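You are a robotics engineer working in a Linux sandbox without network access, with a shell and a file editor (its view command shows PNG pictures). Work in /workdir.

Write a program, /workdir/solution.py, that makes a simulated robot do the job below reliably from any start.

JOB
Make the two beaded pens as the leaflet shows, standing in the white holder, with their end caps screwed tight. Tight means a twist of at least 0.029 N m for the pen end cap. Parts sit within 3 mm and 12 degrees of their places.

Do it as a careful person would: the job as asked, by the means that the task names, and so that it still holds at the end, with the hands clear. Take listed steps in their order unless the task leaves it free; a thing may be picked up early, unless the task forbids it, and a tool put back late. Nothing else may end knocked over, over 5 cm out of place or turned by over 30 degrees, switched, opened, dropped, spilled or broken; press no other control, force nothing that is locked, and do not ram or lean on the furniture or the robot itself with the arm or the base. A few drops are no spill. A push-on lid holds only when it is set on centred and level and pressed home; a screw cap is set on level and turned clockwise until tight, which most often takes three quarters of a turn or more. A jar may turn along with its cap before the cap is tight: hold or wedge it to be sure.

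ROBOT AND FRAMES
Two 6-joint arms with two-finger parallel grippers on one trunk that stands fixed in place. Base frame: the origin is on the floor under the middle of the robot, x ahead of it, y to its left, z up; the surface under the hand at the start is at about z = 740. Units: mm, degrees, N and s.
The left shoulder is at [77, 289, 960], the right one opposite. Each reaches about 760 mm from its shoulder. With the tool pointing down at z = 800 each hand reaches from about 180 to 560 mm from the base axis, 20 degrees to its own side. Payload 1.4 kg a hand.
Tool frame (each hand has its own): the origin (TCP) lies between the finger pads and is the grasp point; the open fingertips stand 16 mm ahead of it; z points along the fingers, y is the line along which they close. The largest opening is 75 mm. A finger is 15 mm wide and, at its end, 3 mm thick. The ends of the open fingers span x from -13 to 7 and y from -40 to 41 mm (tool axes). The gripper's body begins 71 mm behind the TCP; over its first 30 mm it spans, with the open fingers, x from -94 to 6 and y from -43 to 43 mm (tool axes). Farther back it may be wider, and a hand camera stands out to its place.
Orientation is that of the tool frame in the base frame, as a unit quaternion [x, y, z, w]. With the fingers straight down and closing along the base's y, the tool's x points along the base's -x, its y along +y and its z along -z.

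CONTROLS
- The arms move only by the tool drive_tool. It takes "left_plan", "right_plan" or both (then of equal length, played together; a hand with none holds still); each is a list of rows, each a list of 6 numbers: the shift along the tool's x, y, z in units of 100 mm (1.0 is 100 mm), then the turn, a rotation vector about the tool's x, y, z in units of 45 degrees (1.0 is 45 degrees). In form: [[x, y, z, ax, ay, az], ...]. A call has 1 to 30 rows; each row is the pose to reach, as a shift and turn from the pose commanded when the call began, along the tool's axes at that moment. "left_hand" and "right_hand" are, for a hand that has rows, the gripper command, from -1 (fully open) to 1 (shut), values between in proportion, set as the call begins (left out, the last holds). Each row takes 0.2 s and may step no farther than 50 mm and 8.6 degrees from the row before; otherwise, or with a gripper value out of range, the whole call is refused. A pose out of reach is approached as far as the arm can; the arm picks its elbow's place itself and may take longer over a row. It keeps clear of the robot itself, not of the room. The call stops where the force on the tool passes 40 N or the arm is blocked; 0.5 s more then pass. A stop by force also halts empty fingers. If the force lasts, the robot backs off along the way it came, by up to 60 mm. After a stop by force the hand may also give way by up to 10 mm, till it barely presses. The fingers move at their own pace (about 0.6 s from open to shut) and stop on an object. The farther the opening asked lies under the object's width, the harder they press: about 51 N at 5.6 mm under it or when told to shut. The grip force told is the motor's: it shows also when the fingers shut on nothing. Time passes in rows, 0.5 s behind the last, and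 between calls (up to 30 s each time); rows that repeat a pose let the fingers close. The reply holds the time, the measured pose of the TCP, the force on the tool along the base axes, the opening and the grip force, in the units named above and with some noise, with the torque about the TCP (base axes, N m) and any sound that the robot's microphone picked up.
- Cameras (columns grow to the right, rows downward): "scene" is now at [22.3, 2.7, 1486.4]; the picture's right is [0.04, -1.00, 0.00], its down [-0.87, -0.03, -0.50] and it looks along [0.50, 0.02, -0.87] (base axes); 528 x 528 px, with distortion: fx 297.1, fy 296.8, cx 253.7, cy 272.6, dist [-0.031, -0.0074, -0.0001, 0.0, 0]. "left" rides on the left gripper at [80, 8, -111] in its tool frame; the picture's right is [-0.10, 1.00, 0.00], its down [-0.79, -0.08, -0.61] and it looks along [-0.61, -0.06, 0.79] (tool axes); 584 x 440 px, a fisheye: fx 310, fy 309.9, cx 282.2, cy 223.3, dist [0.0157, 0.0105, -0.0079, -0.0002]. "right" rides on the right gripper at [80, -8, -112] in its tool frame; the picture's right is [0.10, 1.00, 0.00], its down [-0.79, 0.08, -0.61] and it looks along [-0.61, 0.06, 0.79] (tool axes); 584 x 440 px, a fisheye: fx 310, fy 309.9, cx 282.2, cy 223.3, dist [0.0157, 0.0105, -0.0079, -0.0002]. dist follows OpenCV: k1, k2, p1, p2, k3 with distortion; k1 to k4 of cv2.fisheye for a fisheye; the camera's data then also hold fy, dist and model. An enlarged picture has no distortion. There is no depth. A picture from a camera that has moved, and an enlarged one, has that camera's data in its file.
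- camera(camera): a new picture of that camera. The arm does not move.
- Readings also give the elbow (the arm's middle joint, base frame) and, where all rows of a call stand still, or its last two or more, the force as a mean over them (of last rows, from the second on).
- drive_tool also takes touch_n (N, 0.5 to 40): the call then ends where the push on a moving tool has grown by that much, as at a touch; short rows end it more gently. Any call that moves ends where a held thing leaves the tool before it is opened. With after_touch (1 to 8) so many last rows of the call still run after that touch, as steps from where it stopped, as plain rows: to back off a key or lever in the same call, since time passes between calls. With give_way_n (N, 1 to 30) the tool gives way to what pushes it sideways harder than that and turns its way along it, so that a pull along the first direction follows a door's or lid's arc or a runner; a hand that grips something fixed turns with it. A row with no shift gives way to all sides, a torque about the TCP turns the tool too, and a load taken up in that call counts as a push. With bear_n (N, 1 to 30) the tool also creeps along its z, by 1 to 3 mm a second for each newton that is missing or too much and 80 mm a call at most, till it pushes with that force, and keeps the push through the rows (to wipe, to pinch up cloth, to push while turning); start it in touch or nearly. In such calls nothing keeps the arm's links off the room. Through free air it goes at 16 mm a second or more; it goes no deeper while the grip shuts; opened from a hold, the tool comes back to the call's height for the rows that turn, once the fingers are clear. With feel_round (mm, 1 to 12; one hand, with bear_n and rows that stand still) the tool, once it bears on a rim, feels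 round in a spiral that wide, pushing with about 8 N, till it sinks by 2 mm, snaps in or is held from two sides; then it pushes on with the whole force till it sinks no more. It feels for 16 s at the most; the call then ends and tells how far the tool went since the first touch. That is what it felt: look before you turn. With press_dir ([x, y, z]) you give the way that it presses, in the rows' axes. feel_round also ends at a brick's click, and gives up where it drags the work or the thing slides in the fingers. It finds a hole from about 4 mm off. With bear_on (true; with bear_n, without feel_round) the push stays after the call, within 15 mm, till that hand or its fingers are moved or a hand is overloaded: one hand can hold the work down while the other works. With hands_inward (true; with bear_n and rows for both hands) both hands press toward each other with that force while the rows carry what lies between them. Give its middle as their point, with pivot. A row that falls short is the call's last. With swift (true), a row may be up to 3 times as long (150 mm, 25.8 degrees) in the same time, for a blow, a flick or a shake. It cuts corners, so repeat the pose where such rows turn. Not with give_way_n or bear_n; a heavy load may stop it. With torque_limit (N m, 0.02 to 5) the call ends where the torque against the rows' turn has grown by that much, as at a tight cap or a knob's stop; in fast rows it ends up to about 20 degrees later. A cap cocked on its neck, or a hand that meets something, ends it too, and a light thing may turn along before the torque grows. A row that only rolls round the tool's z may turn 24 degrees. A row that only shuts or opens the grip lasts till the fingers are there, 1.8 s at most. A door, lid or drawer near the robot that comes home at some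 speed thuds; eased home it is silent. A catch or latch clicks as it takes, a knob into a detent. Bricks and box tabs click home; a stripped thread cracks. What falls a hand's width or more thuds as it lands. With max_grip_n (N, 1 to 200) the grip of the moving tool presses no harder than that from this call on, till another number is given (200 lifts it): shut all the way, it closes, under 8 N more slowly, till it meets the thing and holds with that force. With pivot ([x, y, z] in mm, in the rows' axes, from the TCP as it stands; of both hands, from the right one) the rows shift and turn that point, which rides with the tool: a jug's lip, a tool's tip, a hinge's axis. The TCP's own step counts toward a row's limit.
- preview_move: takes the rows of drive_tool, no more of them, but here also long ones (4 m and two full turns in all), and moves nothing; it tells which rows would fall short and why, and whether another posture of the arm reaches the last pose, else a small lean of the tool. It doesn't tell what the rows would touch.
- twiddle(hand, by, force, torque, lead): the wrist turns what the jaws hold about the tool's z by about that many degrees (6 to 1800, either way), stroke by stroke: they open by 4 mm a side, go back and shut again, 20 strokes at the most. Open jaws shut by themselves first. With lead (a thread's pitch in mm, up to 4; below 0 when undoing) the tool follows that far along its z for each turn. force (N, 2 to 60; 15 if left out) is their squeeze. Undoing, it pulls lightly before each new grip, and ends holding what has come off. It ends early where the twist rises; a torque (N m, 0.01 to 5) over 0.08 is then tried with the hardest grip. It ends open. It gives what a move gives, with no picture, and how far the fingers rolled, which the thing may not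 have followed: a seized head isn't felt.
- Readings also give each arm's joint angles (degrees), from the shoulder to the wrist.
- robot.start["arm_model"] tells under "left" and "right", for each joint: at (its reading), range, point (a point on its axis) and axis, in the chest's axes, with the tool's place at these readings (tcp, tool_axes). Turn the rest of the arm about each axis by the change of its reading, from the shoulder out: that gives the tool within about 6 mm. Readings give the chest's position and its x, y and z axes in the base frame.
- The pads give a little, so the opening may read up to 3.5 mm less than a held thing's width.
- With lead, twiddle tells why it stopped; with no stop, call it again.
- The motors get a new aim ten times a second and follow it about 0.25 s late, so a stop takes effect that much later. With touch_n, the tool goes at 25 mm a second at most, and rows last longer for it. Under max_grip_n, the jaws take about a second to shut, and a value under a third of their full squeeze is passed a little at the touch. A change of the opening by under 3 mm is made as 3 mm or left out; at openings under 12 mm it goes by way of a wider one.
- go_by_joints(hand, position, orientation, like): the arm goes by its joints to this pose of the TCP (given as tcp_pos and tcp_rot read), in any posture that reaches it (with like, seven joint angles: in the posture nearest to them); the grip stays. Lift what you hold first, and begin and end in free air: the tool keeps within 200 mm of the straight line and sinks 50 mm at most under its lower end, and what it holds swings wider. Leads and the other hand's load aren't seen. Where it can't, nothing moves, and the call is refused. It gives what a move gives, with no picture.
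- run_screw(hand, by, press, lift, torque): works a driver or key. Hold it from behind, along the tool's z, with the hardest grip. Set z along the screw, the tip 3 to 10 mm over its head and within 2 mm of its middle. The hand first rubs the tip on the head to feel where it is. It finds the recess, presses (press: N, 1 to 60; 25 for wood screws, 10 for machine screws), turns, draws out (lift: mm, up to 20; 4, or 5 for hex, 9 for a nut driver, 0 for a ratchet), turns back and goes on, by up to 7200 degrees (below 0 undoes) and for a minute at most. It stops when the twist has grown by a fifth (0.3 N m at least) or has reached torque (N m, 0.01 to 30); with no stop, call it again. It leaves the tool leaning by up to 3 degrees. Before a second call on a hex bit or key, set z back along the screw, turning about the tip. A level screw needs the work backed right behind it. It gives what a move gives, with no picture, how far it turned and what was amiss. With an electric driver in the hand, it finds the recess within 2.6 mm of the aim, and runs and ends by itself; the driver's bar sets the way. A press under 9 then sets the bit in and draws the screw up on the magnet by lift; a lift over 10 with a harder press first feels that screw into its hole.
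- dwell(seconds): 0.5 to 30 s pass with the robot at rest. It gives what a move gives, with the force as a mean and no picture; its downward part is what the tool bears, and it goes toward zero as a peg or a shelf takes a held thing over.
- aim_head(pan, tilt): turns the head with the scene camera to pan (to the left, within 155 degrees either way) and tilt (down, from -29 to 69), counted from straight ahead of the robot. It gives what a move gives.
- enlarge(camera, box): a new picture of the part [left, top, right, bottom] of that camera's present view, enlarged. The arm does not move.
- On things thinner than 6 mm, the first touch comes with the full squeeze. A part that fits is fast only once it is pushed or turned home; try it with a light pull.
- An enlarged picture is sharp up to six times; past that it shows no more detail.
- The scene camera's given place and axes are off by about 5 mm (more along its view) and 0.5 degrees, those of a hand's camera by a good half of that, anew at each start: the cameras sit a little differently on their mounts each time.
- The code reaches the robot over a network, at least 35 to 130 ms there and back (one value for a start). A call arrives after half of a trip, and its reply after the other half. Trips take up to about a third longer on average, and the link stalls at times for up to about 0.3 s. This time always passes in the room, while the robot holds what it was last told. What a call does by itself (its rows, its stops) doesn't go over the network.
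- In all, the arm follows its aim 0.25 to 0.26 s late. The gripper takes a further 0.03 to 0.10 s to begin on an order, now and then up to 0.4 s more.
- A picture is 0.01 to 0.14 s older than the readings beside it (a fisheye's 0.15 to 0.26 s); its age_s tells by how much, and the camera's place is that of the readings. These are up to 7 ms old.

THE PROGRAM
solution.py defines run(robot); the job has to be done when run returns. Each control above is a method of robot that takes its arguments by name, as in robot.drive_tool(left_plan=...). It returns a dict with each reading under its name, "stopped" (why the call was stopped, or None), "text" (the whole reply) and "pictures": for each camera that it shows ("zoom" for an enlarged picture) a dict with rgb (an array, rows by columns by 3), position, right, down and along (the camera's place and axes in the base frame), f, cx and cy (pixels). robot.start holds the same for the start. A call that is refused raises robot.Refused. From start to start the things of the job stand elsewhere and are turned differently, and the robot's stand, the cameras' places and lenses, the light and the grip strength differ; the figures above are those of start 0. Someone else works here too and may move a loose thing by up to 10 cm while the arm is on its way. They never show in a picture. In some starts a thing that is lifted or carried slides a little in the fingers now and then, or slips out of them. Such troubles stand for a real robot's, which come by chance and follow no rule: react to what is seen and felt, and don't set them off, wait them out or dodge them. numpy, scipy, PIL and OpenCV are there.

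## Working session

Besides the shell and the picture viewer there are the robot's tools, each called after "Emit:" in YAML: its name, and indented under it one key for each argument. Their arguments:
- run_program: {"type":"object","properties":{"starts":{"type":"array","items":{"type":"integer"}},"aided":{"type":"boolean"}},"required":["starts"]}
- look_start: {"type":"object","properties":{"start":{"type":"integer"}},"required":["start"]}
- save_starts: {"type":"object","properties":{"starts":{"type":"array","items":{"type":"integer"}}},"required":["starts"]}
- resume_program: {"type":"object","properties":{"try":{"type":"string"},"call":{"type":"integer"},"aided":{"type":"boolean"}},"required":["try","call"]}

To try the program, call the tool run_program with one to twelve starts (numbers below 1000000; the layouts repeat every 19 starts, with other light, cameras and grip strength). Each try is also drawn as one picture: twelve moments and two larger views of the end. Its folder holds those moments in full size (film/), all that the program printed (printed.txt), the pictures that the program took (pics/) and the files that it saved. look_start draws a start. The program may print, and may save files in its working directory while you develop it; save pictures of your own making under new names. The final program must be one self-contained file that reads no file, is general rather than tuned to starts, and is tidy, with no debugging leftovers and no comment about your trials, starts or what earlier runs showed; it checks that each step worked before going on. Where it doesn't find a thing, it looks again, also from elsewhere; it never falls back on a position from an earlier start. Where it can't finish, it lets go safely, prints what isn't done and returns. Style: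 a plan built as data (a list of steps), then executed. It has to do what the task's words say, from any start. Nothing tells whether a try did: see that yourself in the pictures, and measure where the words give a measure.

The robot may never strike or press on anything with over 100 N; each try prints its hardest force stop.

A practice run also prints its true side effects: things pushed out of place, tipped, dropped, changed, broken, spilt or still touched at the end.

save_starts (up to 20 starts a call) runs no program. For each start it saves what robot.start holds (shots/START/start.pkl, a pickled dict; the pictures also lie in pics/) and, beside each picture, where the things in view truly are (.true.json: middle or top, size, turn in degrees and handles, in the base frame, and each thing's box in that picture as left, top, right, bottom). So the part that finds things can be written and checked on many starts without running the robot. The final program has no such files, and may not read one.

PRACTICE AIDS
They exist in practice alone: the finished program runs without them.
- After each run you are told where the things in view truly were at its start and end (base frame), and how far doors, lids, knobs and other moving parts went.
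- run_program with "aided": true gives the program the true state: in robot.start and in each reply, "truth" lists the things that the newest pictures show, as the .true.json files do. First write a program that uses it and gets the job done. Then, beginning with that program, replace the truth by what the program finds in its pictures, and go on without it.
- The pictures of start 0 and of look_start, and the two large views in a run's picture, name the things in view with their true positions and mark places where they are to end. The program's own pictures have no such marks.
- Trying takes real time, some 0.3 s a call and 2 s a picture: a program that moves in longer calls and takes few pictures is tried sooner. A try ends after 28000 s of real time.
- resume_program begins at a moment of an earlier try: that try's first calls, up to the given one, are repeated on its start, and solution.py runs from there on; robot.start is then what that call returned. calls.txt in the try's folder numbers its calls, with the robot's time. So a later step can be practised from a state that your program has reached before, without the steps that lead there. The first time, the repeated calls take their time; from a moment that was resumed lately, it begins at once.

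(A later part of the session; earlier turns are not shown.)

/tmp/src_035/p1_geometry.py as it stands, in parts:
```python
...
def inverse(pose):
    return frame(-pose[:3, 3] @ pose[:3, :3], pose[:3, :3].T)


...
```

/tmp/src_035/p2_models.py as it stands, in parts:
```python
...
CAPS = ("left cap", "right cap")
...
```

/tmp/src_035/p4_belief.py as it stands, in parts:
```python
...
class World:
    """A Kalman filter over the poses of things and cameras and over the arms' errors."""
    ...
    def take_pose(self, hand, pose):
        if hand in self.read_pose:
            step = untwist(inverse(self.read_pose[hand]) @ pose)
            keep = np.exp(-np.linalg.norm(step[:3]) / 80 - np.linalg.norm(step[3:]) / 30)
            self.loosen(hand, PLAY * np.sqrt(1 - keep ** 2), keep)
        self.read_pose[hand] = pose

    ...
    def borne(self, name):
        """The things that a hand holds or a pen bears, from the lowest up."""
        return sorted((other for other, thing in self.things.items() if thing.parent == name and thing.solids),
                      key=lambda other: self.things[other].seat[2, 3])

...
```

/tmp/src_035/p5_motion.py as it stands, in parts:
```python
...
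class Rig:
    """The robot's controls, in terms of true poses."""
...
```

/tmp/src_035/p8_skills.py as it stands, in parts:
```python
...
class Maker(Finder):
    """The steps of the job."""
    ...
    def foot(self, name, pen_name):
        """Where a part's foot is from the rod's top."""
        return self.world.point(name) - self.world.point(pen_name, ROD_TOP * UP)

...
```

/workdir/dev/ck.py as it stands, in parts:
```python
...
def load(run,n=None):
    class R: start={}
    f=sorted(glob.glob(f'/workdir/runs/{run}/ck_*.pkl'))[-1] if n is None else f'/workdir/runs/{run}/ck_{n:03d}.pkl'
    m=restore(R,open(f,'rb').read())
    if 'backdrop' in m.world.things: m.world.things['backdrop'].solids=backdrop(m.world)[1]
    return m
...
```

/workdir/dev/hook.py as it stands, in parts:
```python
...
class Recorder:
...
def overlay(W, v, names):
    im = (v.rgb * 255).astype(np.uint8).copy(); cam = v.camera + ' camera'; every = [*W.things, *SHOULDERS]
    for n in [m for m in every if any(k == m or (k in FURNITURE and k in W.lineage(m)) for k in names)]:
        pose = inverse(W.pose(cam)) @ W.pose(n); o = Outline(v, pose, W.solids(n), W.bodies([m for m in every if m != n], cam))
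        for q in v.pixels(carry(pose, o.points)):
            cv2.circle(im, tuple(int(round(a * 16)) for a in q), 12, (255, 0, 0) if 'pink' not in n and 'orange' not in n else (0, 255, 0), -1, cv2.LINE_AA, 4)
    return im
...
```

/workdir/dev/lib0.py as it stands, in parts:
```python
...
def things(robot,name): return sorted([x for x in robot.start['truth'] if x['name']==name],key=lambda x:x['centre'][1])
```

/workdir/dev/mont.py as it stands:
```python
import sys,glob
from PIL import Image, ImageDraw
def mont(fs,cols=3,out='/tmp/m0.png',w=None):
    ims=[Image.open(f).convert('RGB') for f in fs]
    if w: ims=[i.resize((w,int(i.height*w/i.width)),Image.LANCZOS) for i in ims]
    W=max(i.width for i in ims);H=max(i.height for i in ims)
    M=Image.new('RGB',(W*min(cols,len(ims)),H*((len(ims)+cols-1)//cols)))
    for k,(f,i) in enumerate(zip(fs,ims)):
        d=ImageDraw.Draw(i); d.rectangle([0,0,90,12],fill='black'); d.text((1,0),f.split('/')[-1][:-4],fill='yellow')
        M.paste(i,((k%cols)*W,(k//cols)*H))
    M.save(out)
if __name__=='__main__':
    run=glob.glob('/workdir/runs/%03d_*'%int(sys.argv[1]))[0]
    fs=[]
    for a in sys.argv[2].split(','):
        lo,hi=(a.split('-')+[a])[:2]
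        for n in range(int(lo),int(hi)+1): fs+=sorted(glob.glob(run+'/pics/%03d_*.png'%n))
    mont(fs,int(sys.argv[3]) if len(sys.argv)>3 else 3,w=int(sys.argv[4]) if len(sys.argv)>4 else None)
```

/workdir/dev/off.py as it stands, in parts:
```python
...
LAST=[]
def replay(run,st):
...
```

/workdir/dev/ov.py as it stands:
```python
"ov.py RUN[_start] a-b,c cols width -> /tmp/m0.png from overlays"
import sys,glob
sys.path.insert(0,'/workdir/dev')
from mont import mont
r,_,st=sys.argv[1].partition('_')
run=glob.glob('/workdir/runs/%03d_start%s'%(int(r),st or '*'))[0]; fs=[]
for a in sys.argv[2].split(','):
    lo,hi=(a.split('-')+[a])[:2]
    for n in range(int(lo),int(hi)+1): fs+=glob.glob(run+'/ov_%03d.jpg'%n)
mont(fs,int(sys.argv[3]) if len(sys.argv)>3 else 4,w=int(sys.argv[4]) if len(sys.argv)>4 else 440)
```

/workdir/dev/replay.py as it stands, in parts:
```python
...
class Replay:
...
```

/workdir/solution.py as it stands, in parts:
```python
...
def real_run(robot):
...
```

```bash
cd /workdir; python3 dev/ov.py 35_138 102-103,108-109,116-117,148-149,155,156 5 1500; python3 - <<'E'
import pickle,numpy as np
R=pickle.load(open('runs/035_start140/rec.pkl','rb'))
for i in (454,462,466,471,472,475,478,479,480,481):
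    n,kw,r=R[i]; print(i,n,np.round(kw.get('left_plan',[[0]])[-1],3),r.get('left_joint angles'),r.get('left_tcp_pos'),r.get('left_elbow'),r['time_s'])
print(R[478][2]['text'])
E
awk '/^478/{p=1} p' runs/035_start140/log.txt | grep -v "fit\|plain\|== find\|== park" | cut -c1-220 | head -60
```

```text
454 drive_tool [-0.558 -2.836 -1.13   0.563 -0.     0.688] [29.6, 49.9, 0.0, 48.8, 41.4, 83.2, -7.2] [569.3, -5.6, 940.5] [252.8, 190.1, 1130.0] 687.6
462 drive_tool [0.062 0.001 0.073 0.    0.    0.   ] [30.0, 50.3, 0.0, 52.2, 38.2, 83.4, -7.0] [566.8, -9.1, 921.0] [253.0, 187.8, 1129.2] 697.9
466 drive_tool [-0.032 -0.012 -0.059  0.     0.     0.   ] [30.1, 50.3, 0.0, 49.5, 40.5, 83.4, -7.0] [567.6, -9.9, 933.5] [252.9, 188.0, 1127.8] 701.1
471 drive_tool [0.051 0.001 0.06  0.    0.    0.   ] [29.9, 50.5, 0.0, 51.0, 39.1, 83.4, -7.0] [568.1, -7.9, 924.0] [254.0, 188.1, 1128.0] 704.0
472 drive_tool [-0.025 -0.011 -0.001  0.     0.     0.   ] [30.1, 50.4, 0.0, 50.0, 39.5, 83.4, -6.9] [568.6, -11.3, 931.0] [253.0, 188.1, 1127.9] 705.0
475 drive_tool [-0.04   0.01  -0.074  0.     0.     0.   ] [30.1, 50.3, 0.0, 48.7, 41.1, 83.4, -7.0] [567.9, -9.9, 937.5] [252.9, 188.1, 1128.9] 707.0
478 drive_tool [-0.014  0.017  0.017  0.015  0.114 -0.011] [29.9, 62.5, 0.0, 16.5, 58.3, 83.3, -7.0] [584.9, -17.9, 981.7] [279.9, 173.0, 1082.0] 709.4
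479 drive_tool [-0.383  0.028 -0.264 -0.017 -0.173  0.015] [30.0, 65.8, 0.0, 18.5, 61.0, 83.0, -7.1] [571.6, -12.5, 930.8] [286.0, 170.0, 1068.0] 711.0
480 drive_tool [0] [29.9, 62.1, 0.0, 15.8, 57.9, 83.1, -7.1] [586.8, -19.5, 991.6] [280.1, 173.9, 1084.0] 711.8
481 drive_tool [-0.232 -0.012 -0.326  0.     0.     0.   ] [29.8, 59.4, 0.0, 19.7, 56.4, 83.1, -7.1] [584.7, -17.8, 998.4] [273.9, 177.1, 1094.0] 712.7
time_s: 709.4
left_tcp_pos: [584.9, -17.9, 981.7]
left_tcp_rot: [0.315, 0.875, -0.126, 0.345]
left_wrist_force: [-1.7, 1.3, 7.9]
left_wrist_torque: [0.02, 0.0, 0.05]
left_gripper_width: 14.2
left_grip_force: 16.1
left_joint angles: [29.9, 62.5, 0.0, 16.5, 58.3, 83.3, -7.0]
left_elbow: [279.9, 173.0, 1082.0]
right_tcp_pos: [552.1, -84.2, 949.6]
right_tcp_rot: [-0.53, 0.689, 0.335, 0.365]
right_wrist_force: [-0.6, -0.3, -1.9]
right_wrist_torque: [0.02, 0.0, -0.03]
right_gripper_width: 26.8
right_grip_force: 0.0
right_joint angles: [11.4, 41.4, 0.0, 67.6, 39.3, 36.8, -47.4]
right_elbow: [251.1, -261.1, 1158.1]
left joints allow a turn about the tool's z of: [110.0, -120.0]
chest position: [-0.1, -0.0, 960.1]
chest axes: [[1.0, 0.0, 0.0001], [0.0, 1.0, 0.0], [-0.0001, 0.0, 1.0]]
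head pan, tilt: [0.0, 57.9]
478  709.4 play left 3  at [584.3   7.6 969.3] err [14.7  -7.35 43.62] 7.9 F [-1.7, 1.3, 7.9] w 14.2 16.1  
478  709.4 TROUBLE the left arm is held up
478  709.4 == recover orange faceted teal pen
478  709.4 == disengage
479  711.0 play left 5  at [569.8  13.5 920.7] err [-13.3   5.4 -50.9] 7.9 F [-3.3, 1.3, -1.9] w 14.2 16.1  
480  711.8 play right 1  at [550.6 -69.  954. ] err [-0.1 -0.3  0.6] 0.1 F [0.6, 0.4, 0.3] w 26.8 0.0  
481  712.7 play left 7  at [584.6   7.9 985.9] err [13.1 -5.3 27.6] 9.7 F [-3.2, 2.4, -0.6] w 14.2 15.8  left hand out of reach, approached as far as the arm can: row 2 (row 2: the arm is stretched; short by 7.0 mm and 0
482  716.6 play left 16  at [ 359.4  341.2 1077.6] err [ 2.36 -0.92  7.38] 1.3 F [-0.1, -0.6, 0.8] w 14.2 16.3  
483  721.6 play right 22  at [ 359.5 -340.1 1064.3] err [ 2.87  0.65 -3.23] 0.9 F [0.4, -0.6, -0.6] w 26.8 0.1  
490  722.7 == thread orange faceted teal pen
490  722.7 == bring orange faceted teal pen
491  729.1 play left 16  at [566.7  13.4 936.2] err [-0.91  0.68  1.3 ] 0.5 F [-4.7, 1.9, -0.1] w 14.2 15.5  
492  734.6 play right 23  at [548.9 -87.7 918. ] err [ 1.2  -0.61  0.75] 0.3 F [-3.8, -1.0, 0.5] w 26.8 0.0  
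494  734.6 WATCHED [-20.71   6.85 -26.2 ] lean 5.2 lift -0.0
494  734.6 == enter left orange faceted teal pen
495  737.3 play left 6  at [540.   29.3 870.9] err [-26.94  12.7  -60.1 ] 9.6 F [-10.3, 6.4, -4.6] w 14.2 16.0  
495  737.3 TROUBLE the left arm is held up
495  737.3 == recover orange faceted teal pen
495  737.3 == disengage
496  739.2 play left 7  at [529.5  32.6 854.8] err [-10.8   3.6 -17.5] 2.9 F [1.5, -1.1, -0.6] w 14.0 14.8  
497  740.0 play right 1  at [554.6 -91.5 921.6] err [ 0.5 -1.7 -0.5] 0.2 F [-3.2, 0.7, -0.2] w 26.8 0.1  
498  742.0 play left 7  at [515.9  40.8 868.7] err [-13.8   8.8 -27.8] 4.1 F [-10.9, 7.1, -3.0] w 14.0 14.7  left hand out of reach, approached as far as the arm can: row 7 (row 7: the arm can't take that pose from this 
499  745.9 play left 16  at [ 358.2  341.8 1076.2] err [-0.32 -0.09  6.5 ] 5.9 F [0.7, 0.5, 1.7] w 14.0 15.6  
500  751.1 play right 23  at [ 356.2 -336.  1065. ] err [ 0.84  1.57 -1.9 ] 0.7 F [-0.1, -0.5, 0.3] w 26.8 0.0  
507  752.2 == thread orange faceted teal pen
507  752.2 == bring orange faceted teal pen
508  758.8 play left 16  at [570.   21.3 938.2] err [2.17 0.14 7.01] 2.1 F [-5.3, 2.2, -1.0] w 14.0 15.8  
509  763.4 play right 18  at [522.2 -58.3 950.2] err [-1.49 -0.51  0.63] 0.4 F [-0.5, -0.2, 1.2] w 26.8 0.1  
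511  763.4 WATCHED [-2.63  6.99  6.24] lean 2.5 lift -0.0
511  763.4 == enter left orange faceted teal pen
512  765.6 play left 4  at [541.9  31.  864.4] err [-26.91  16.09 -69.65] 10.8 F [-17.0, 10.1, -5.5] w 14.0 15.1  
512  765.6 TROUBLE the left arm is held up
512  765.6 == recover orange faceted teal pen
512  765.6 == disengage
513  767.8 play left 8  at [536.8  32.1 850.5] err [ -5.1   1.4 -14.5] 1.5 F [5.4, -3.6, 0.1] w 14.0 15.4  
514  768.6 play right 1  at [525.2 -59.7 952.9] err [0.  0.1 0.1] 0.0 F [-0.6, 0.2, -0.2] w 26.8 0.0  
515  770.4 play left 7  at [512.9  45.2 834.5] err [-23.2  13.8 -58.7] 8.5 F [-4.6, 2.1, -3.1] w 13.8 13.5  left hand out of reach, approached as far as the arm can: row 6 (row 6: the arm can't take that pose from this p
516  774.8 play left 18  at [ 351.4  344.7 1069.8] err [-7.15  3.87  1.04] 9.3 F [-0.8, -0.4, -0.7] w 13.8 13.4  
517  779.1 play right 18  at [ 358.6 -338.  1065.2] err [ 1.78  1.16 -2.52] 0.9 F [0.3, 0.3, -0.3] w 26.8 0.0  
524  780.2 == thread orange faceted teal pen
524  780.2 == bring orange faceted teal pen
525  786.3 play left 16  at [565.7  32.2 942. ] err [-1.48  9.11  9.19] 2.6 F [-2.0, 0.8, 0.1] w 13.8 13.8  left hand out of reach, approached as far as the arm can: row 14 (row 14: the arm can't take that pose from this
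525  786.3 TROUBLE the left arm was stopped
525  786.3 == recover orange faceted teal pen
525  786.3 == disengage
526  787.1 play left 1  at [563.6  33.2 943.1] err [-2.   1.1  1. ] 0.3 F [-1.5, 1.5, -0.2] w 13.8 13.7  
527  787.9 play right 1  at [ 358.7 -338.4 1065.4] err [ 0.1 -0.3 -0.1] 0.0 F [-0.9, 0.3, 0.5] w 26.8 0.1  
528  788.9 play left 7  at [559.3  35.1 939.3] err [ -4.1   1.8 -44.2] 1.6 F [-0.5, -0.2, -1.0] w 13.8 13.9  left hand out of reach, approached as far as the arm can: row 2 (row 2: the arm can't take that pose from this 
529  792.7 play left 16  at [ 360.5  341.5 1067.6] err [ 3.26 -0.27 -2.28] 0.9 F [0.6, 0.1, 0.5] w 13.8 13.6  
536  793.8 == thread orange faceted teal pen
536  793.8 == bring orange faceted teal pen
537  799.8 play left 16  at [564.6  30.1 944.9] err [-2.93  7.41 11.07] 2.2 F [-2.6, 1.4, -0.7] w 13.8 13.5  left hand out of reach, approached as far as the arm can: row 14 (row 14: the arm can't take that pose from thi
537  799.8 TROUBLE the left arm was stopped
537  799.8 == recover orange faceted teal pen
537  799.8 == disengage
538  800.5 play left 1  at [565.7  29.5 950.6] err [ 0.9 -0.6  6. ] 0.9 F [-2.7, 1.1, -1.0] w 13.8 13.6  
539  801.3 play right 1  at [ 358.9 -338.6 1065.7] err [0. 0. 0.] 0.0 F [0.1, -0.2, -0.2] w 26.8 0.1  
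540  802.8 play left 7  at [544.7  40.3 895.4] err [-19.5  10.9 -98.1] 10.1 F [0.1, 0.8, -0.1] w 13.8 13.7 stopped in row 3 (left hand): the arm was blocked; the commanded pose is now the measured one left hand out of re
541  806.0 play left 16  at [ 382.6  297.9 1047.4] err [ 24.26 -46.67 -23.08] 7.5 F [1.6, 0.0, 1.9] w 0.0 0.1 stopped in row 12 (left hand): the held thing left the tool; the commanded pose is now the measured one heard:
541  806.0 TROUBLE the orange faceted slipped out
```

View /tmp/m0.png

```text
read_image /tmp/m0.png failed: ret.returncode=1, ret.stderr=b'convert: the picture is 7500x3000 pixels; each side may be at most 4096\n'
```

```bash
cd /workdir; cat dev/ov.py dev/raw.py; python3 dev/raw.py 35_138 102,103,112,113,116,117,148,149,155,156 4 450
```

```text
"ov.py RUN[_start] a-b,c cols width -> /tmp/m0.png from overlays"
import sys,glob
sys.path.insert(0,'/workdir/dev')
from mont import mont
r,_,st=sys.argv[1].partition('_')
run=glob.glob('/workdir/runs/%03d_start%s'%(int(r),st or '*'))[0]; fs=[]
for a in sys.argv[2].split(','):
    lo,hi=(a.split('-')+[a])[:2]
    for n in range(int(lo),int(hi)+1): fs+=glob.glob(run+'/ov_%03d.jpg'%n)
mont(fs,int(sys.argv[3]) if len(sys.argv)>3 else 4,w=int(sys.argv[4]) if len(sys.argv)>4 else 440)
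"raw.py RUN_START calls cols width -> /tmp/m0.png : the raw pictures of these calls"
import cv2,numpy as np,glob,pickle,sys
a,b=sys.argv[1].split('_'); run=f'/workdir/runs/{int(a):03d}_start{b}'
R=pickle.load(open(run+'/rec.pkl','rb')); fs=[f for f in sorted(glob.glob(run+'/pics/*.png')) if not f.split('/')[-1].startswith('000')]
first=int(open(run+'/log.txt').readline().split()[0]) if len(sys.argv)<=5 else int(sys.argv[5])
calls=[i for i,r in enumerate(R) if r[0] in('camera','enlarge')]
import json
J=[(f,json.load(open(f[:-4]+'.json'))) for f in fs]
def match(i):
    p=list(R[i][2]['pictures'].values())[0]; return min(J,key=lambda j:np.abs(np.array(j[1]['position'])-p['position']).sum()+abs(j[1]['f']-p['f'])+100*np.abs(np.array(j[1]['along'])-p['along']).sum())[0]
m={i:match(i) for i in calls}; w=int(sys.argv[4]); c=int(sys.argv[3]); ims=[]
off=int(sys.argv[5]) if len(sys.argv)>5 else 0
for n in map(int,sys.argv[2].split(',')):
    im=cv2.imread(m[n-off]); im=cv2.resize(im,(w,int(w*im.shape[0]/im.shape[1])),interpolation=cv2.INTER_AREA); im=np.pad(im,((0,max(0,w-im.shape[0])),(0,0),(0,0)))[:w]
    im=((im/255)**.7*255).astype(np.uint8); cv2.putText(im,str(n),(3,14),0,.5,(0,255,255),1); ims.append(im)
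ims+=[ims[0]*0]*(-len(ims)%c); cv2.imwrite('/tmp/m0.png',np.vstack([np.hstack(ims[i:i+c]) for i in range(0,len(ims),c)]))
```

View /tmp/m0.png

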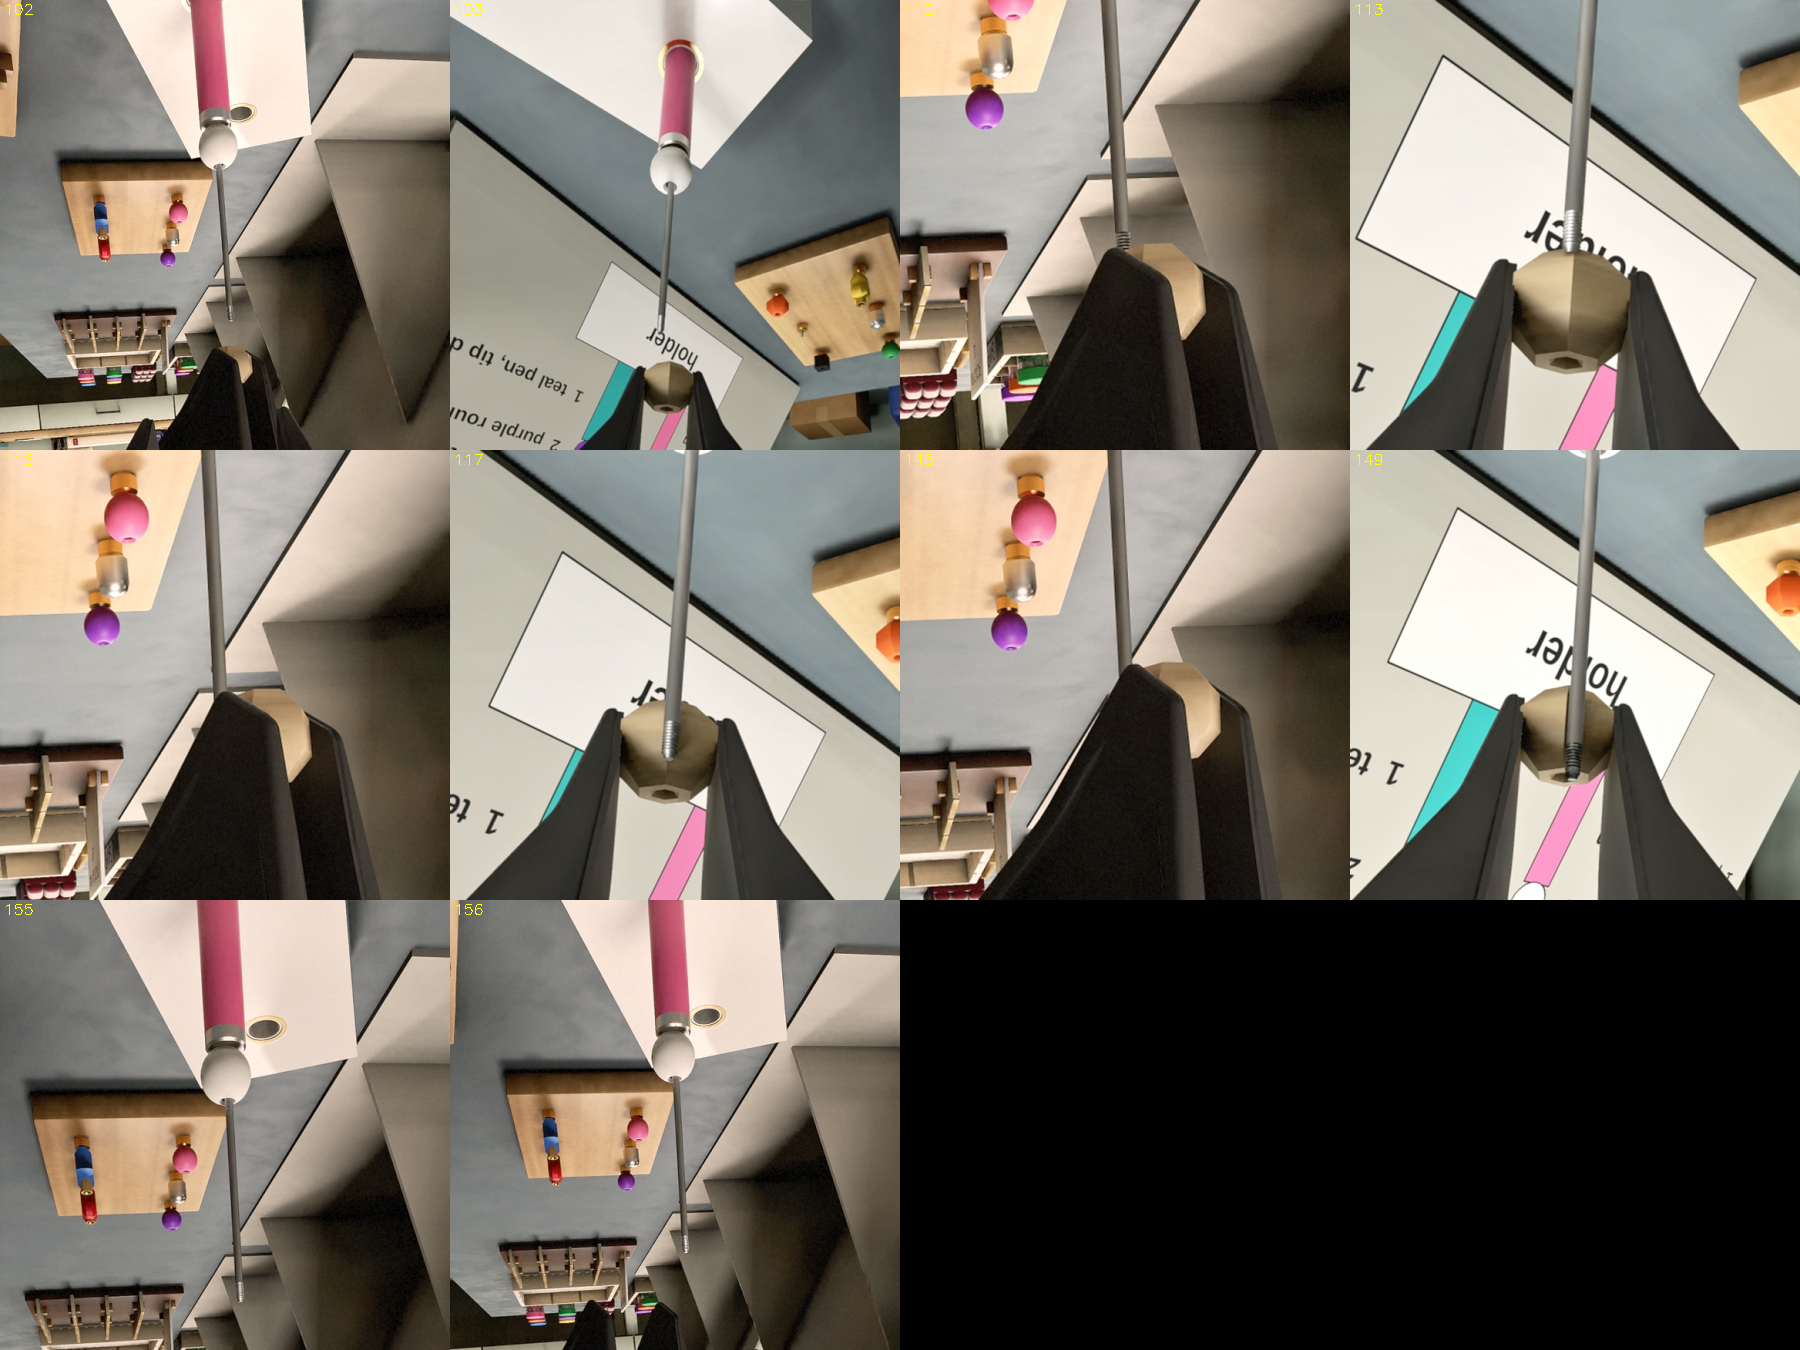

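```bash
cd /workdir; cat dev/ck.py dev/replay.py dev/mont.py; ls runs/035_start138/ck_*; cat dev/watchstat.py
```

```text
"offline: load(run,n) -> Maker restored from a checkpoint"
import os,sys,glob,json
os.makedirs('/tmp/fake',exist_ok=True); os.chdir('/tmp/fake')
for f in sorted(glob.glob('/workdir/src/p*.py')): exec(compile(open(f).read().replace('\ndef run(robot):','\ndef real_run(robot):'),f,'exec'),globals())
exec(open('/workdir/dev/hook.py').read()); STATE['draw']=False
_o=open('/workdir/dev/off.py').read(); exec(_o[_o.index('def loadpic'):_o.index('def overlay')]); exec(_o[_o.index('def sheet'):_o.index('_reg=')])
def load(run,n=None):
    class R: start={}
    f=sorted(glob.glob(f'/workdir/runs/{run}/ck_*.pkl'))[-1] if n is None else f'/workdir/runs/{run}/ck_{n:03d}.pkl'
    m=restore(R,open(f,'rb').read())
    if 'backdrop' in m.world.things: m.world.things['backdrop'].solids=backdrop(m.world)[1]
    return m
def pic(run,n,cam):
    return View(cam,loadpic(sorted(glob.glob(f'/workdir/runs/{run}/pics/*.png'))[n] if n<0 else glob.glob(f'/workdir/runs/{run}/pics/{n:03d}_*.png')[0]))
def wire(W,v,names,im=None):
    im=(v.rgb**.5*255).astype(np.uint8).copy() if im is None else im; cam=v.camera+' camera'
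    for n in names:
        pose=inverse(W.pose(cam))@W.pose(n)
        for s in W.solids(n):
            rim,_=s.rim(inverse(pose)[:3,3],1.5)
            for q in v.pixels(carry(pose,rim)):
                if np.abs(q).max()<3000: cv2.circle(im,tuple(int(round(a*16)) for a in q),12,(255,0,0),-1,cv2.LINE_AA,4)
    return im
"replay(run, upto): the present code on a try's recorded replies"
exec(open('/workdir/dev/ck.py').read()); sys.path.insert(0,'/workdir/dev')
from drops import picfiles
class Done(Exception): pass
class Replay:
    class Refused(Exception): pass
    def __init__(s,run,first=0,upto=10**9):
        s.run,s.R,s.n,s.upto=run,pickle.load(open(f'/workdir/runs/{run}/rec.pkl','rb')),first,upto
        s.start=dict(s.R[0][2],pictures={c:loadpic(f'/workdir/runs/{run}/pics/000_{c}.png') for c in('scene','left','right')})
    def __getattr__(s,name):
        def call(**kw):
            s.n+=1
            if s.n>=min(len(s.R),s.upto+1): raise Done('end')
            nm,k,r=s.R[s.n]
            if nm!=name or k.get('camera')!=kw.get('camera'): raise Done('call %d: %s %s, recorded %s %s'%(s.n,name,kw.get('camera'),nm,k.get('camera')))
            if name in('camera','enlarge'): r=dict(r,pictures={list(r['pictures'])[0]:loadpic(picfiles(s.run)[s.n])})
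            return r
        return call
def say(*a): print('%3d %6.1f' % (STATE['n'], STATE['t']), *a)
import sys,glob
from PIL import Image, ImageDraw
def mont(fs,cols=3,out='/tmp/m0.png',w=None):
    ims=[Image.open(f).convert('RGB') for f in fs]
    if w: ims=[i.resize((w,int(i.height*w/i.width)),Image.LANCZOS) for i in ims]
    W=max(i.width for i in ims);H=max(i.height for i in ims)
    M=Image.new('RGB',(W*min(cols,len(ims)),H*((len(ims)+cols-1)//cols)))
    for k,(f,i) in enumerate(zip(fs,ims)):
        d=ImageDraw.Draw(i); d.rectangle([0,0,90,12],fill='black'); d.text((1,0),f.split('/')[-1][:-4],fill='yellow')
        M.paste(i,((k%cols)*W,(k//cols)*H))
    M.save(out)
if __name__=='__main__':
    run=glob.glob('/workdir/runs/%03d_*'%int(sys.argv[1]))[0]
    fs=[]
    for a in sys.argv[2].split(','):
        lo,hi=(a.split('-')+[a])[:2]
        for n in range(int(lo),int(hi)+1): fs+=sorted(glob.glob(run+'/pics/%03d_*.png'%n))
    mont(fs,int(sys.argv[3]) if len(sys.argv)>3 else 3,w=int(sys.argv[4]) if len(sys.argv)>4 else None)
runs/035_start138/ck_009.pkl
runs/035_start138/ck_013.pkl
runs/035_start138/ck_020.pkl
runs/035_start138/ck_056.pkl
runs/035_start138/ck_086.pkl
runs/035_start138/ck_156.pkl
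runs/035_start138/ck_423.pkl
runs/035_start138/ck_426.pkl
import glob,sys,re,collections
for run in sys.argv[1:]:
  for f in sorted(glob.glob(f'/workdir/runs/{run}_*/log.txt')):
    out=[]; cur=None
    for l in open(f):
        w=l.split()
        if len(w)<4: continue
        if w[2:4]==['==','enter']: cur=dict(hand=w[4],name=w[5]+' '+w[6],s=[],n=0,last=None); out.append(cur)
        elif w[2] in('TROUBLE',) or w[2:4]==['==','release']: cur=None
        elif cur and w[2]=='fit' and w[3]!=cur['hand'] and w[4]+' '+w[5]==cur['name']: cur['s'].append(float(w[7]))
        elif cur and w[2]=='WATCHED': cur['n']+=1; cur['last']=re.search(r'\[(.*?)\]',l).group(1).split()
    print(f.split('/')[-2][4:],' | '.join('%s %s w%d seen %d/%d z%s'%(c['name'][:7],c['hand'][0],c['n'],sum(x>.42 for x in c['s']),len(c['s']),c['last'][2] if c['last'] else '') for c in out if 'cap' in c['name'] or c['n']>5 or min(c['s']+[1])<.42))
```

```bash
cd /workdir; cat > dev/rw.py <<'E'
"rw.py RUN CK UPTO step-words(joined by /) calls -> replays a step and draws the fits of the watched pictures"
import sys; A=sys.argv[1:]
exec(open('/workdir/dev/replay.py').read())
run,ck,upto,step,calls=A[0],int(A[1]),int(A[2]),A[3].split('/'),[int(x) for x in A[4].split(',')]
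m=load(run,ck); W=m.world; R=Replay(run,ck,upto); STATE['n']=ck; m.robot=Recorder(R); ims={}
_p=Rig.picture
def picture(s,*a,**k):
    v=_p(s,*a,**k); v.n=R.n; return v
Rig.picture=picture
_f=World.fit
def fit(W,v,name,*a,**k):
    r=_f(W,v,name,*a,**k)
    if v.n in calls:
        rgb=v.rgb; v.rgb=rgb**.6; im=overlay(W,v,v.names); v.rgb=rgb
        im=cv2.resize(im,(600,600*im.shape[0]//im.shape[1]),interpolation=cv2.INTER_AREA); cv2.putText(im,str(v.n),(3,14),0,.5,(255,255,0),1); ims[v.n]=np.pad(im,((0,600-im.shape[0]),(0,0),(0,0)))
    return r
World.fit=fit
try: getattr(m,step[0])(*step[1:])
except (Done,Trouble) as e: print('END',e)
L=[ims[k] for k in sorted(ims)]; L+=[L[0]*0]*(-len(L)%3); cv2.imwrite('/tmp/m0.png',np.vstack([np.hstack(L[i:i+3]) for i in range(0,len(L),3)])[:,:,::-1])
E
python3 dev/rw.py 035_start138 86 157 "thread/beige faceted/pink pen" 102,108,112,116,148,156 | grep "WATCHED\|END\|beige faceted OK" | head -20
```

```text
 93  123.3    fit right beige faceted OK 1.00 [-1.35 -1.87  0.62 -0.09  0.13  0.22]
 95  124.4    fit right beige faceted OK 0.98 [ 0.5  -0.86  0.01 -0.11  0.06  0.07]
 97  126.8    fit right beige faceted OK 0.95 [ 0.48  0.68  0.61  0.18  0.1  -0.09]
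 99  129.5    fit right beige faceted OK 0.86 [ 0.19  0.27  0.05 -0.09 -0.98  0.03]
103  138.5    fit left beige faceted OK 0.59 [-4.43  2.61 -1.92  0.05  0.82 -0.19]
103  138.5    fit right beige faceted OK 0.93 [ 0.95 -0.06  0.68  0.   -0.2   0.03]
103  138.5 WATCHED [-5.06 -0.73 15.69] lean 1.3 lift -1.2
109  144.2    fit left beige faceted OK 0.73 [-0.77  0.82 -0.78 -0.18  1.77 -1.04]
109  144.2    fit right beige faceted OK 0.96 [ 0.55  0.03 -0.12  0.03 -0.61 -0.06]
109  144.2 WATCHED [-1.63  3.68  5.6 ] lean 2.6 lift -2.1
113  147.0    fit left beige faceted OK 0.62 [ 0.46 -0.17 -0.17 -0.14  0.72 -0.58]
113  147.0    fit right beige faceted OK 0.93 [ 0.34  0.02 -0.14 -0.01 -0.65 -0.05]
113  147.0 WATCHED [-0.2   0.37  4.7 ] lean 2.7 lift -2.1
117  150.3    fit left beige faceted OK 0.64 [-0.47  0.21  0.04 -0.09  0.59 -0.51]
117  150.3    fit right beige faceted OK 0.96 [ 0.13 -0.   -0.07  0.02 -0.56 -0.05]
117  150.3 WATCHED [ 2.02  2.13 -5.35] lean 2.2 lift -2.2
121  153.0    fit left beige faceted OK 0.80 [-0.5   0.17  0.35 -0.06  0.93 -0.23]
121  153.0    fit right beige faceted OK 0.95 [ 0.04  0.01 -0.04 -0.02 -0.41  0.01]
121  153.0 WATCHED [ 1.98  2.09 -2.99] lean 1.5 lift -2.3
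124  155.6    fit left beige faceted OK 0.79 [-0.74  0.27  0.13 -0.1   3.61 -0.42]
```

View /tmp/m0.png

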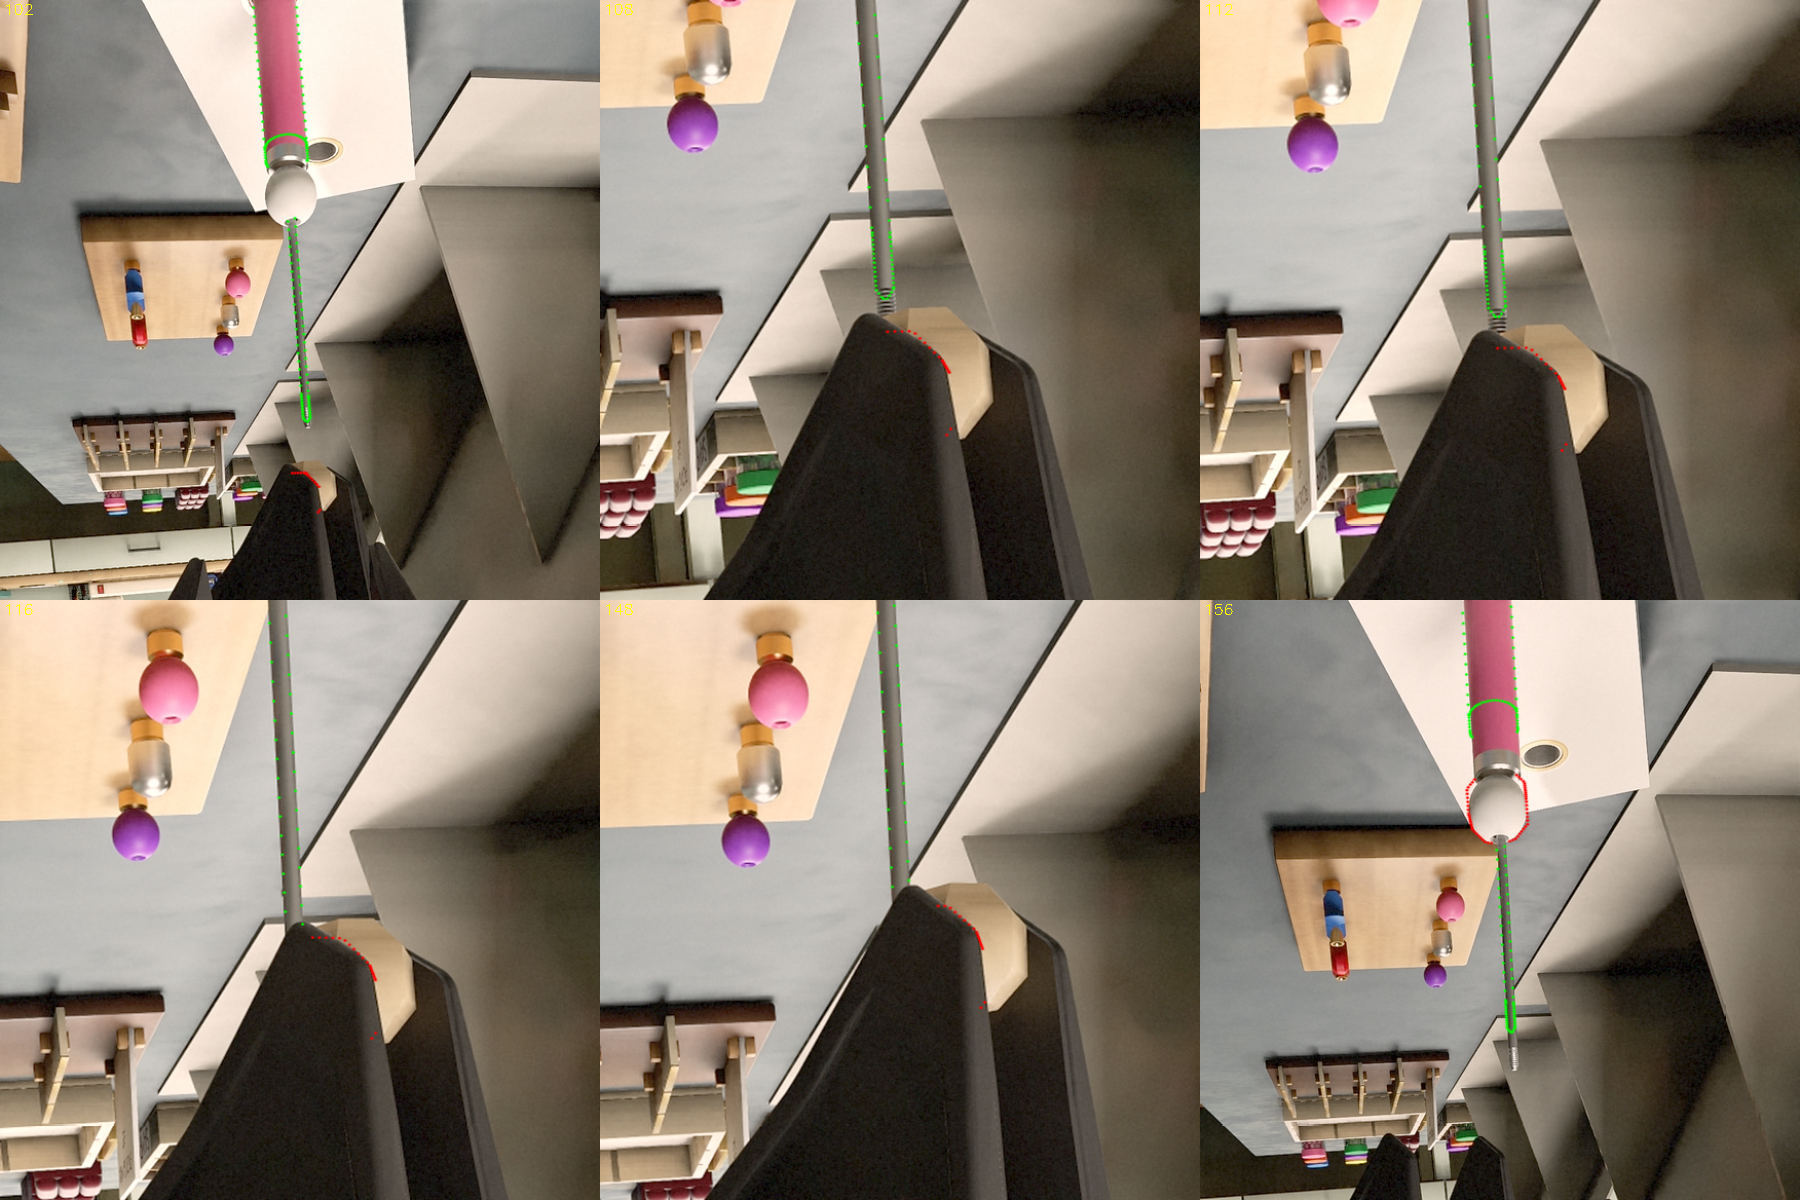

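```bash
cd /workdir; cat > /tmp/w.py <<'E'
import glob,pickle,collections,numpy as np,re
from scipy.spatial.transform import Rotation as Ro
S=collections.defaultdict(list); F=collections.defaultdict(list)
for f in sorted(glob.glob('runs/03[35]_start*/rec.pkl')):
    R=pickle.load(open(f,'rb')); last=R[0][2]
    for i,(n,kw,r) in enumerate(R):
        if n!='drive_tool': continue
        h='left' if 'left_plan' in kw else 'right'; p=np.array(kw[h+'_plan'][-1])
        d=Ro.from_quat(last[h+'_tcp_rot']).apply(p[:3]*100); m=np.array(r[h+'_tcp_pos'])-last[h+'_tcp_pos']
        if np.abs(p[3:]).max()<1e-3 and 0.3<np.linalg.norm(d)<13 and r[h+'_tcp_pos'][2]>890 and 5<r[h+'_gripper_width']<16:
            S[int(min(r[h+'_joint angles'][3],99)//5*5)].append(m-d)
        last=r
for k in sorted(S):
    a=np.array(S[k]); print(k,len(a),'rms',np.sqrt((a**2).mean(0)).round(1),'max z',np.abs(a[:,2]).max().round(1))
for f in sorted(glob.glob('runs/0[23][3-9]_start*/log.txt')):
    cur=''
    for l in open(f):
        w=l.split()
        if len(w)>3 and w[2]=='==': cur=' '.join(w[3:6])
        if 'heard' in l: F[(cur if not cur.startswith('seize') else 'seize',l.split('heard')[1].strip()[:30])].append(f.split('/')[1]+':'+w[0])
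for k,v in sorted(F.items()): print(k,len(v),[x for x in v if not x.startswith('034')][:5])
E
python3 /tmp/w.py | cut -c1-220
```

```text
40 16 rms [0.7 0.8 3.4] max z 7.2
45 210 rms [0.8 0.7 4.2] max z 12.1
50 362 rms [0.8 0.7 3.2] max z 9.9
55 272 rms [0.9 0.7 3.2] max z 8.8
60 187 rms [1.  0.9 2.7] max z 8.3
65 155 rms [0.8 0.7 2.3] max z 6.1
70 188 rms [1.3 0.8 2.4] max z 7.0
75 130 rms [0.8 0.7 1.8] max z 4.5
80 139 rms [1.  0.8 2.2] max z 6.6
85 153 rms [1.2 0.8 2.2] max z 7.6
90 42 rms [0.9 0.6 1.5] max z 4.7
95 55 rms [1.3 0.8 1.9] max z 5.8
('park left', ': thud | stops so far: 1 | sto') 1 ['035_start140:541']
('release beige faceted', ': thud') 1 ['035_start138:153']
('release right cap', ': thud') 1 ['033_start125:587']
('seize', ': thud') 27 ['024_start2:86', '024_start3:124', '024_start4:97', '024_start40:92', '024_start6:58']
('set_down left pink', ': thud') 1 []
```

```bash
cd /workdir; cat > dev/stats.py <<'E'
"stats.py RUN... : replay with fit statistics and a fingers-first variant of each watch"
import sys; A=sys.argv[1:]
exec(open('/workdir/dev/replay.py').read().replace("'/workdir/dev/ck.py').read()","'/workdir/dev/ck.py').read().replace('/workdir/src/','/tmp/src_035/')"))
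OUT=None; MODE=['']
def say(*a): pass
def checkpoint(*a): pass
def log(*a): print(STATE['n'],*a,file=OUT,flush=True)
_r=register; INFO={}
def register(view,pose,cov,solids,*a,**k):
    r=_r(view,pose,cov,solids,*a,**k); INFO['cov']=cov; return r
_w=World.weigh
def weigh(W,*a):
    r=_w(W,*a); INFO.setdefault('s',r[2]); return r
World.weigh=weigh
_f=World.fit
def fit(W,v,name,*a,**k):
    INFO.clear(); ok=_f(W,v,name,*a,**k); d=LAST[0]; fr=[f.name for f in traceback.extract_stack() if f.name in vars(Maker) or f.name in vars(Finder)]
    log('FIT',MODE[0] or '-',v.camera,name.replace(' ','_'),int(ok),'%.2f'%LAST[2],'m2 %.1f'%(d@np.linalg.solve(INFO['cov'],d)),'s %.1f'%INFO.get('s',0),'/'.join(fr[-3:]),d.round(1)); return ok
World.fit=fit
VIEWS=[]; _p=Rig.picture
def picture(s,*a,**k):
    v=_p(s,*a,**k); VIEWS[:]=VIEWS[-7:]+[v]; return v
Rig.picture=picture
_wt=Maker.watch
def watch(s,name,pen,low=-20,high=20):
    W=s.world; hand=W.things[name].parent; first=low==-110
    if not first: return _wt(s,name,pen,low,high)
    C=copy.deepcopy(W); VIEWS.clear(); _wt(s,name,pen,low,high); views=VIEWS[:2]; old=s.foot(name,pen); MODE[0]='V'
    for v in views: C.take_pose(v.camera,v.read_pose@inverse(C.things[v.camera+' camera'].seat))
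    marks=[pen]+C.borne(pen)[-1:]
    if name in CAPS: C.fit(views[0],marks[-1])
    any(C.fit(views[0],m) for m in marks); C.fit(views[0],hand); C.fit(views[0],name); any(C.fit(views[1],m) for m in marks); C.fit(views[1],name)
    MODE[0]=''; s.world=C; new=s.foot(name,pen); s.world=W
    log('WATCH',name.replace(' ','_'),hand,old.round(1),(new-old).round(1))
Maker.watch=watch
for run in A:
    OUT=open('/tmp/st_%s.txt'%run,'w'); STATE['n']=0; REC.clear()
    try: real_run(Recorder(Replay(run)))
    except Done as e: log('END',e)
    log('FINISHED')
E
export OMP_NUM_THREADS=1 OPENBLAS_NUM_THREADS=1
(nohup python3 dev/stats.py 035_start{138,132,133,134,135,136} > /tmp/s1.txt 2>&1 &) ; (nohup python3 dev/stats.py 035_start{140,137,139,141,142,143} > /tmp/s2.txt 2>&1 &); sleep 240; tail -n 2 /tmp/s1.txt /tmp/s2.txt /tmp/st_*.txt; grep WATCH /tmp/st_*.txt
```

```text
==> /tmp/s1.txt <==

==> /tmp/s2.txt <==

==> /tmp/st_035_start137.txt <==
776 FIT - left right_cap 1 0.92 m2 0.9 s 5.0 tighten/see/look [-0.9  0.7  0.  -0.5 -0.1  0.6]
778 FINISHED

==> /tmp/st_035_start138.txt <==
317 FIT - left left 1 0.79 m2 0.3 s 0.3 retrieve/examine/look [ 0.2  0.  -0.4 -0.  -0.   0. ]
317 FIT - left rest 1 0.79 m2 1.1 s 1.5 retrieve/examine/look [ 4.4  0.1 -0.1  0.5 -0.3  0.4]

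==> /tmp/st_035_start139.txt <==
38 END call 39: drive_tool None, recorded camera right
38 FINISHED

==> /tmp/st_035_start140.txt <==
536 FIT - scene holder 1 0.97 m2 0.3 s 0.1 find_furniture/find/look [-0.1 -0.4  0.5  0.  -0.  -0. ]
547 FINISHED

==> /tmp/st_035_start141.txt <==
432 FIT - left blue_star 1 0.84 m2 0.2 s 0.4 watch/watch/watch [-0.1 -0.6 -0.4  0.   0.1  0. ]
432 FIT - right teal_pen 1 0.91 m2 0.2 s 0.3 watch/watch/watch [-0.3  0.5 -0.   0.5  0.2 -0. ]
/tmp/st_035_start137.txt:78 WATCH white_round left [ 2.6  1.2 17.1] [-0.1 -0.  -0.6]
/tmp/st_035_start137.txt:105 WATCH beige_faceted right [ 2.2 -1.5 14.8] [-0.1 -0.2  0.1]
/tmp/st_035_start137.txt:141 WATCH yellow_flower left [-2.3 -2.2 16.4] [ 0.  -0.   0.1]
/tmp/st_035_start137.txt:172 WATCH pink_round right [ 0.3 -0.4 14.9] [ 0. -0. -0.]
/tmp/st_035_start137.txt:200 WATCH left_cap left [ 5.  -2.6 12.7] [-0.9  1.2  0.9]
/tmp/st_035_start137.txt:429 WATCH purple_round right [ 1.  -3.1 16.4] [-0.1 -0.   0.3]
/tmp/st_035_start137.txt:459 WATCH blue_star right [ 1.2 -1.3 15.6] [-0.  -0.   0.1]
/tmp/st_035_start137.txt:484 WATCH orange_faceted left [ 0.4  1.3 17.9] [-0.  -0.  -0.1]
/tmp/st_035_start137.txt:522 WATCH green_round left [ 2.3  3.9 16.2] [-0.1 -0.   0. ]
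/tmp/st_035_start137.txt:556 WATCH right_cap right [ 0.6  1.2 15. ] [0.7 0.4 1.6]
/tmp/st_035_start138.txt:74 WATCH white_round left [ 1.6  2.2 14.9] [-0. -0.  0.]
/tmp/st_035_start138.txt:103 WATCH beige_faceted right [-5.1 -0.7 15.7] [ 2.4  3.1 -2.4]
/tmp/st_035_start138.txt:172 WATCH yellow_flower left [ 1.9  3.7 15.2] [-0.  -0.1 -0.1]
/tmp/st_035_start140.txt:71 WATCH white_round left [ 4.2  1.4 15.7] [-0.1 -0.  -0. ]
/tmp/st_035_start140.txt:98 WATCH beige_faceted right [ 0.9 -4.  13.8] [ 0. -0. -0.]
/tmp/st_035_start140.txt:138 WATCH yellow_flower left [ 1.9 -0.8 16.4] [-0.2  0.2 -0.3]
/tmp/st_035_start140.txt:167 WATCH pink_round right [ 0.4 -0.3 14.5] [-0.   0.   0.1]
/tmp/st_035_start140.txt:196 WATCH left_cap left [ 2.3  3.9 15.7] [-0.  -0.1 -0.1]
/tmp/st_035_start140.txt:403 WATCH purple_round right [ 0.4 -2.4 15.2] [-0.  -0.   0.3]
/tmp/st_035_start140.txt:432 WATCH blue_star right [-0.4 -0.9 14.4] [ 0.  -0.   0.3]
/tmp/st_035_start140.txt:457 WATCH orange_faceted left [1.5 3.6 9.3] [-0.2  0.2 -0. ]
/tmp/st_035_start140.txt:494 WATCH orange_faceted left [-20.7   6.8 -26.2] [-1.3  2.3 -2.2]
/tmp/st_035_start140.txt:511 WATCH orange_faceted left [-2.6  7.   6.2] [-0.3  1.7 -1.4]
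/tmp/st_035_start141.txt:70 WATCH white_round left [ 1.1  0.9 14.4] [-0.1  0.  -0.4]
/tmp/st_035_start141.txt:101 WATCH beige_faceted right [ 0.2  1.9 15.6] [-0.2 -0.2 -0.4]
/tmp/st_035_start141.txt:137 WATCH yellow_flower left [-0.1 -0.8 15.9] [ 0.  -0.1 -0. ]
/tmp/st_035_start141.txt:166 WATCH pink_round right [ 0.5  1.7 15.3] [0.  0.  0.1]
/tmp/st_035_start141.txt:201 WATCH left_cap left [ 0.3  1.3 14.6] [-0.1  0.1  0.1]
/tmp/st_035_start141.txt:396 WATCH purple_round right [ 1.6 -2.3 15.3] [-0.1 -0.1  0.5]
/tmp/st_035_start141.txt:425 WATCH blue_star right [ 1.8 -0.  14.6] [0.  0.  0.6]
```

```bash
cd /workdir; while pgrep -f dev/stats.py >/dev/null; do sleep 5; done; cat > /tmp/an.py <<'E'
import glob,re,numpy as np,collections
rows=[]
for f in sorted(glob.glob('/tmp/st_*.txt')):
    for l in open(f):
        w=l.split()
        if w[1]=='FIT': rows.append((f[8:-4],int(w[0]),w[2],w[3],w[4],int(w[5]),float(w[6]),float(w[8]),float(w[10]),w[11],' '.join(w[12:])))
        elif w[1]=='WATCH':
            d=np.array(re.findall(r'\[(.*?)\]',l)[1].split(),float)
            if np.abs(d).max()>0.8: print(f[8:-4],l.strip())
        elif w[1]=='END': print(f,l.strip())
ok=[r for r in rows if r[5]]
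print(len(ok),np.percentile([r[7] for r in ok],[50,90,99,99.9]),np.percentile([r[8] for r in ok],[50,90,99,99.9]))
for r in sorted(ok,key=lambda r:-r[7])[:40]: print(*r)
print('fingers',np.percentile([r[6] for r in rows if r[2]=='V' and r[4] in('left','right')],[0,5,25,50]))
E
python3 /tmp/an.py
```

```text
Still running in the background as job /tmp/bash_jobs.1000/80f3d14c6f3b (pid 12205).
```

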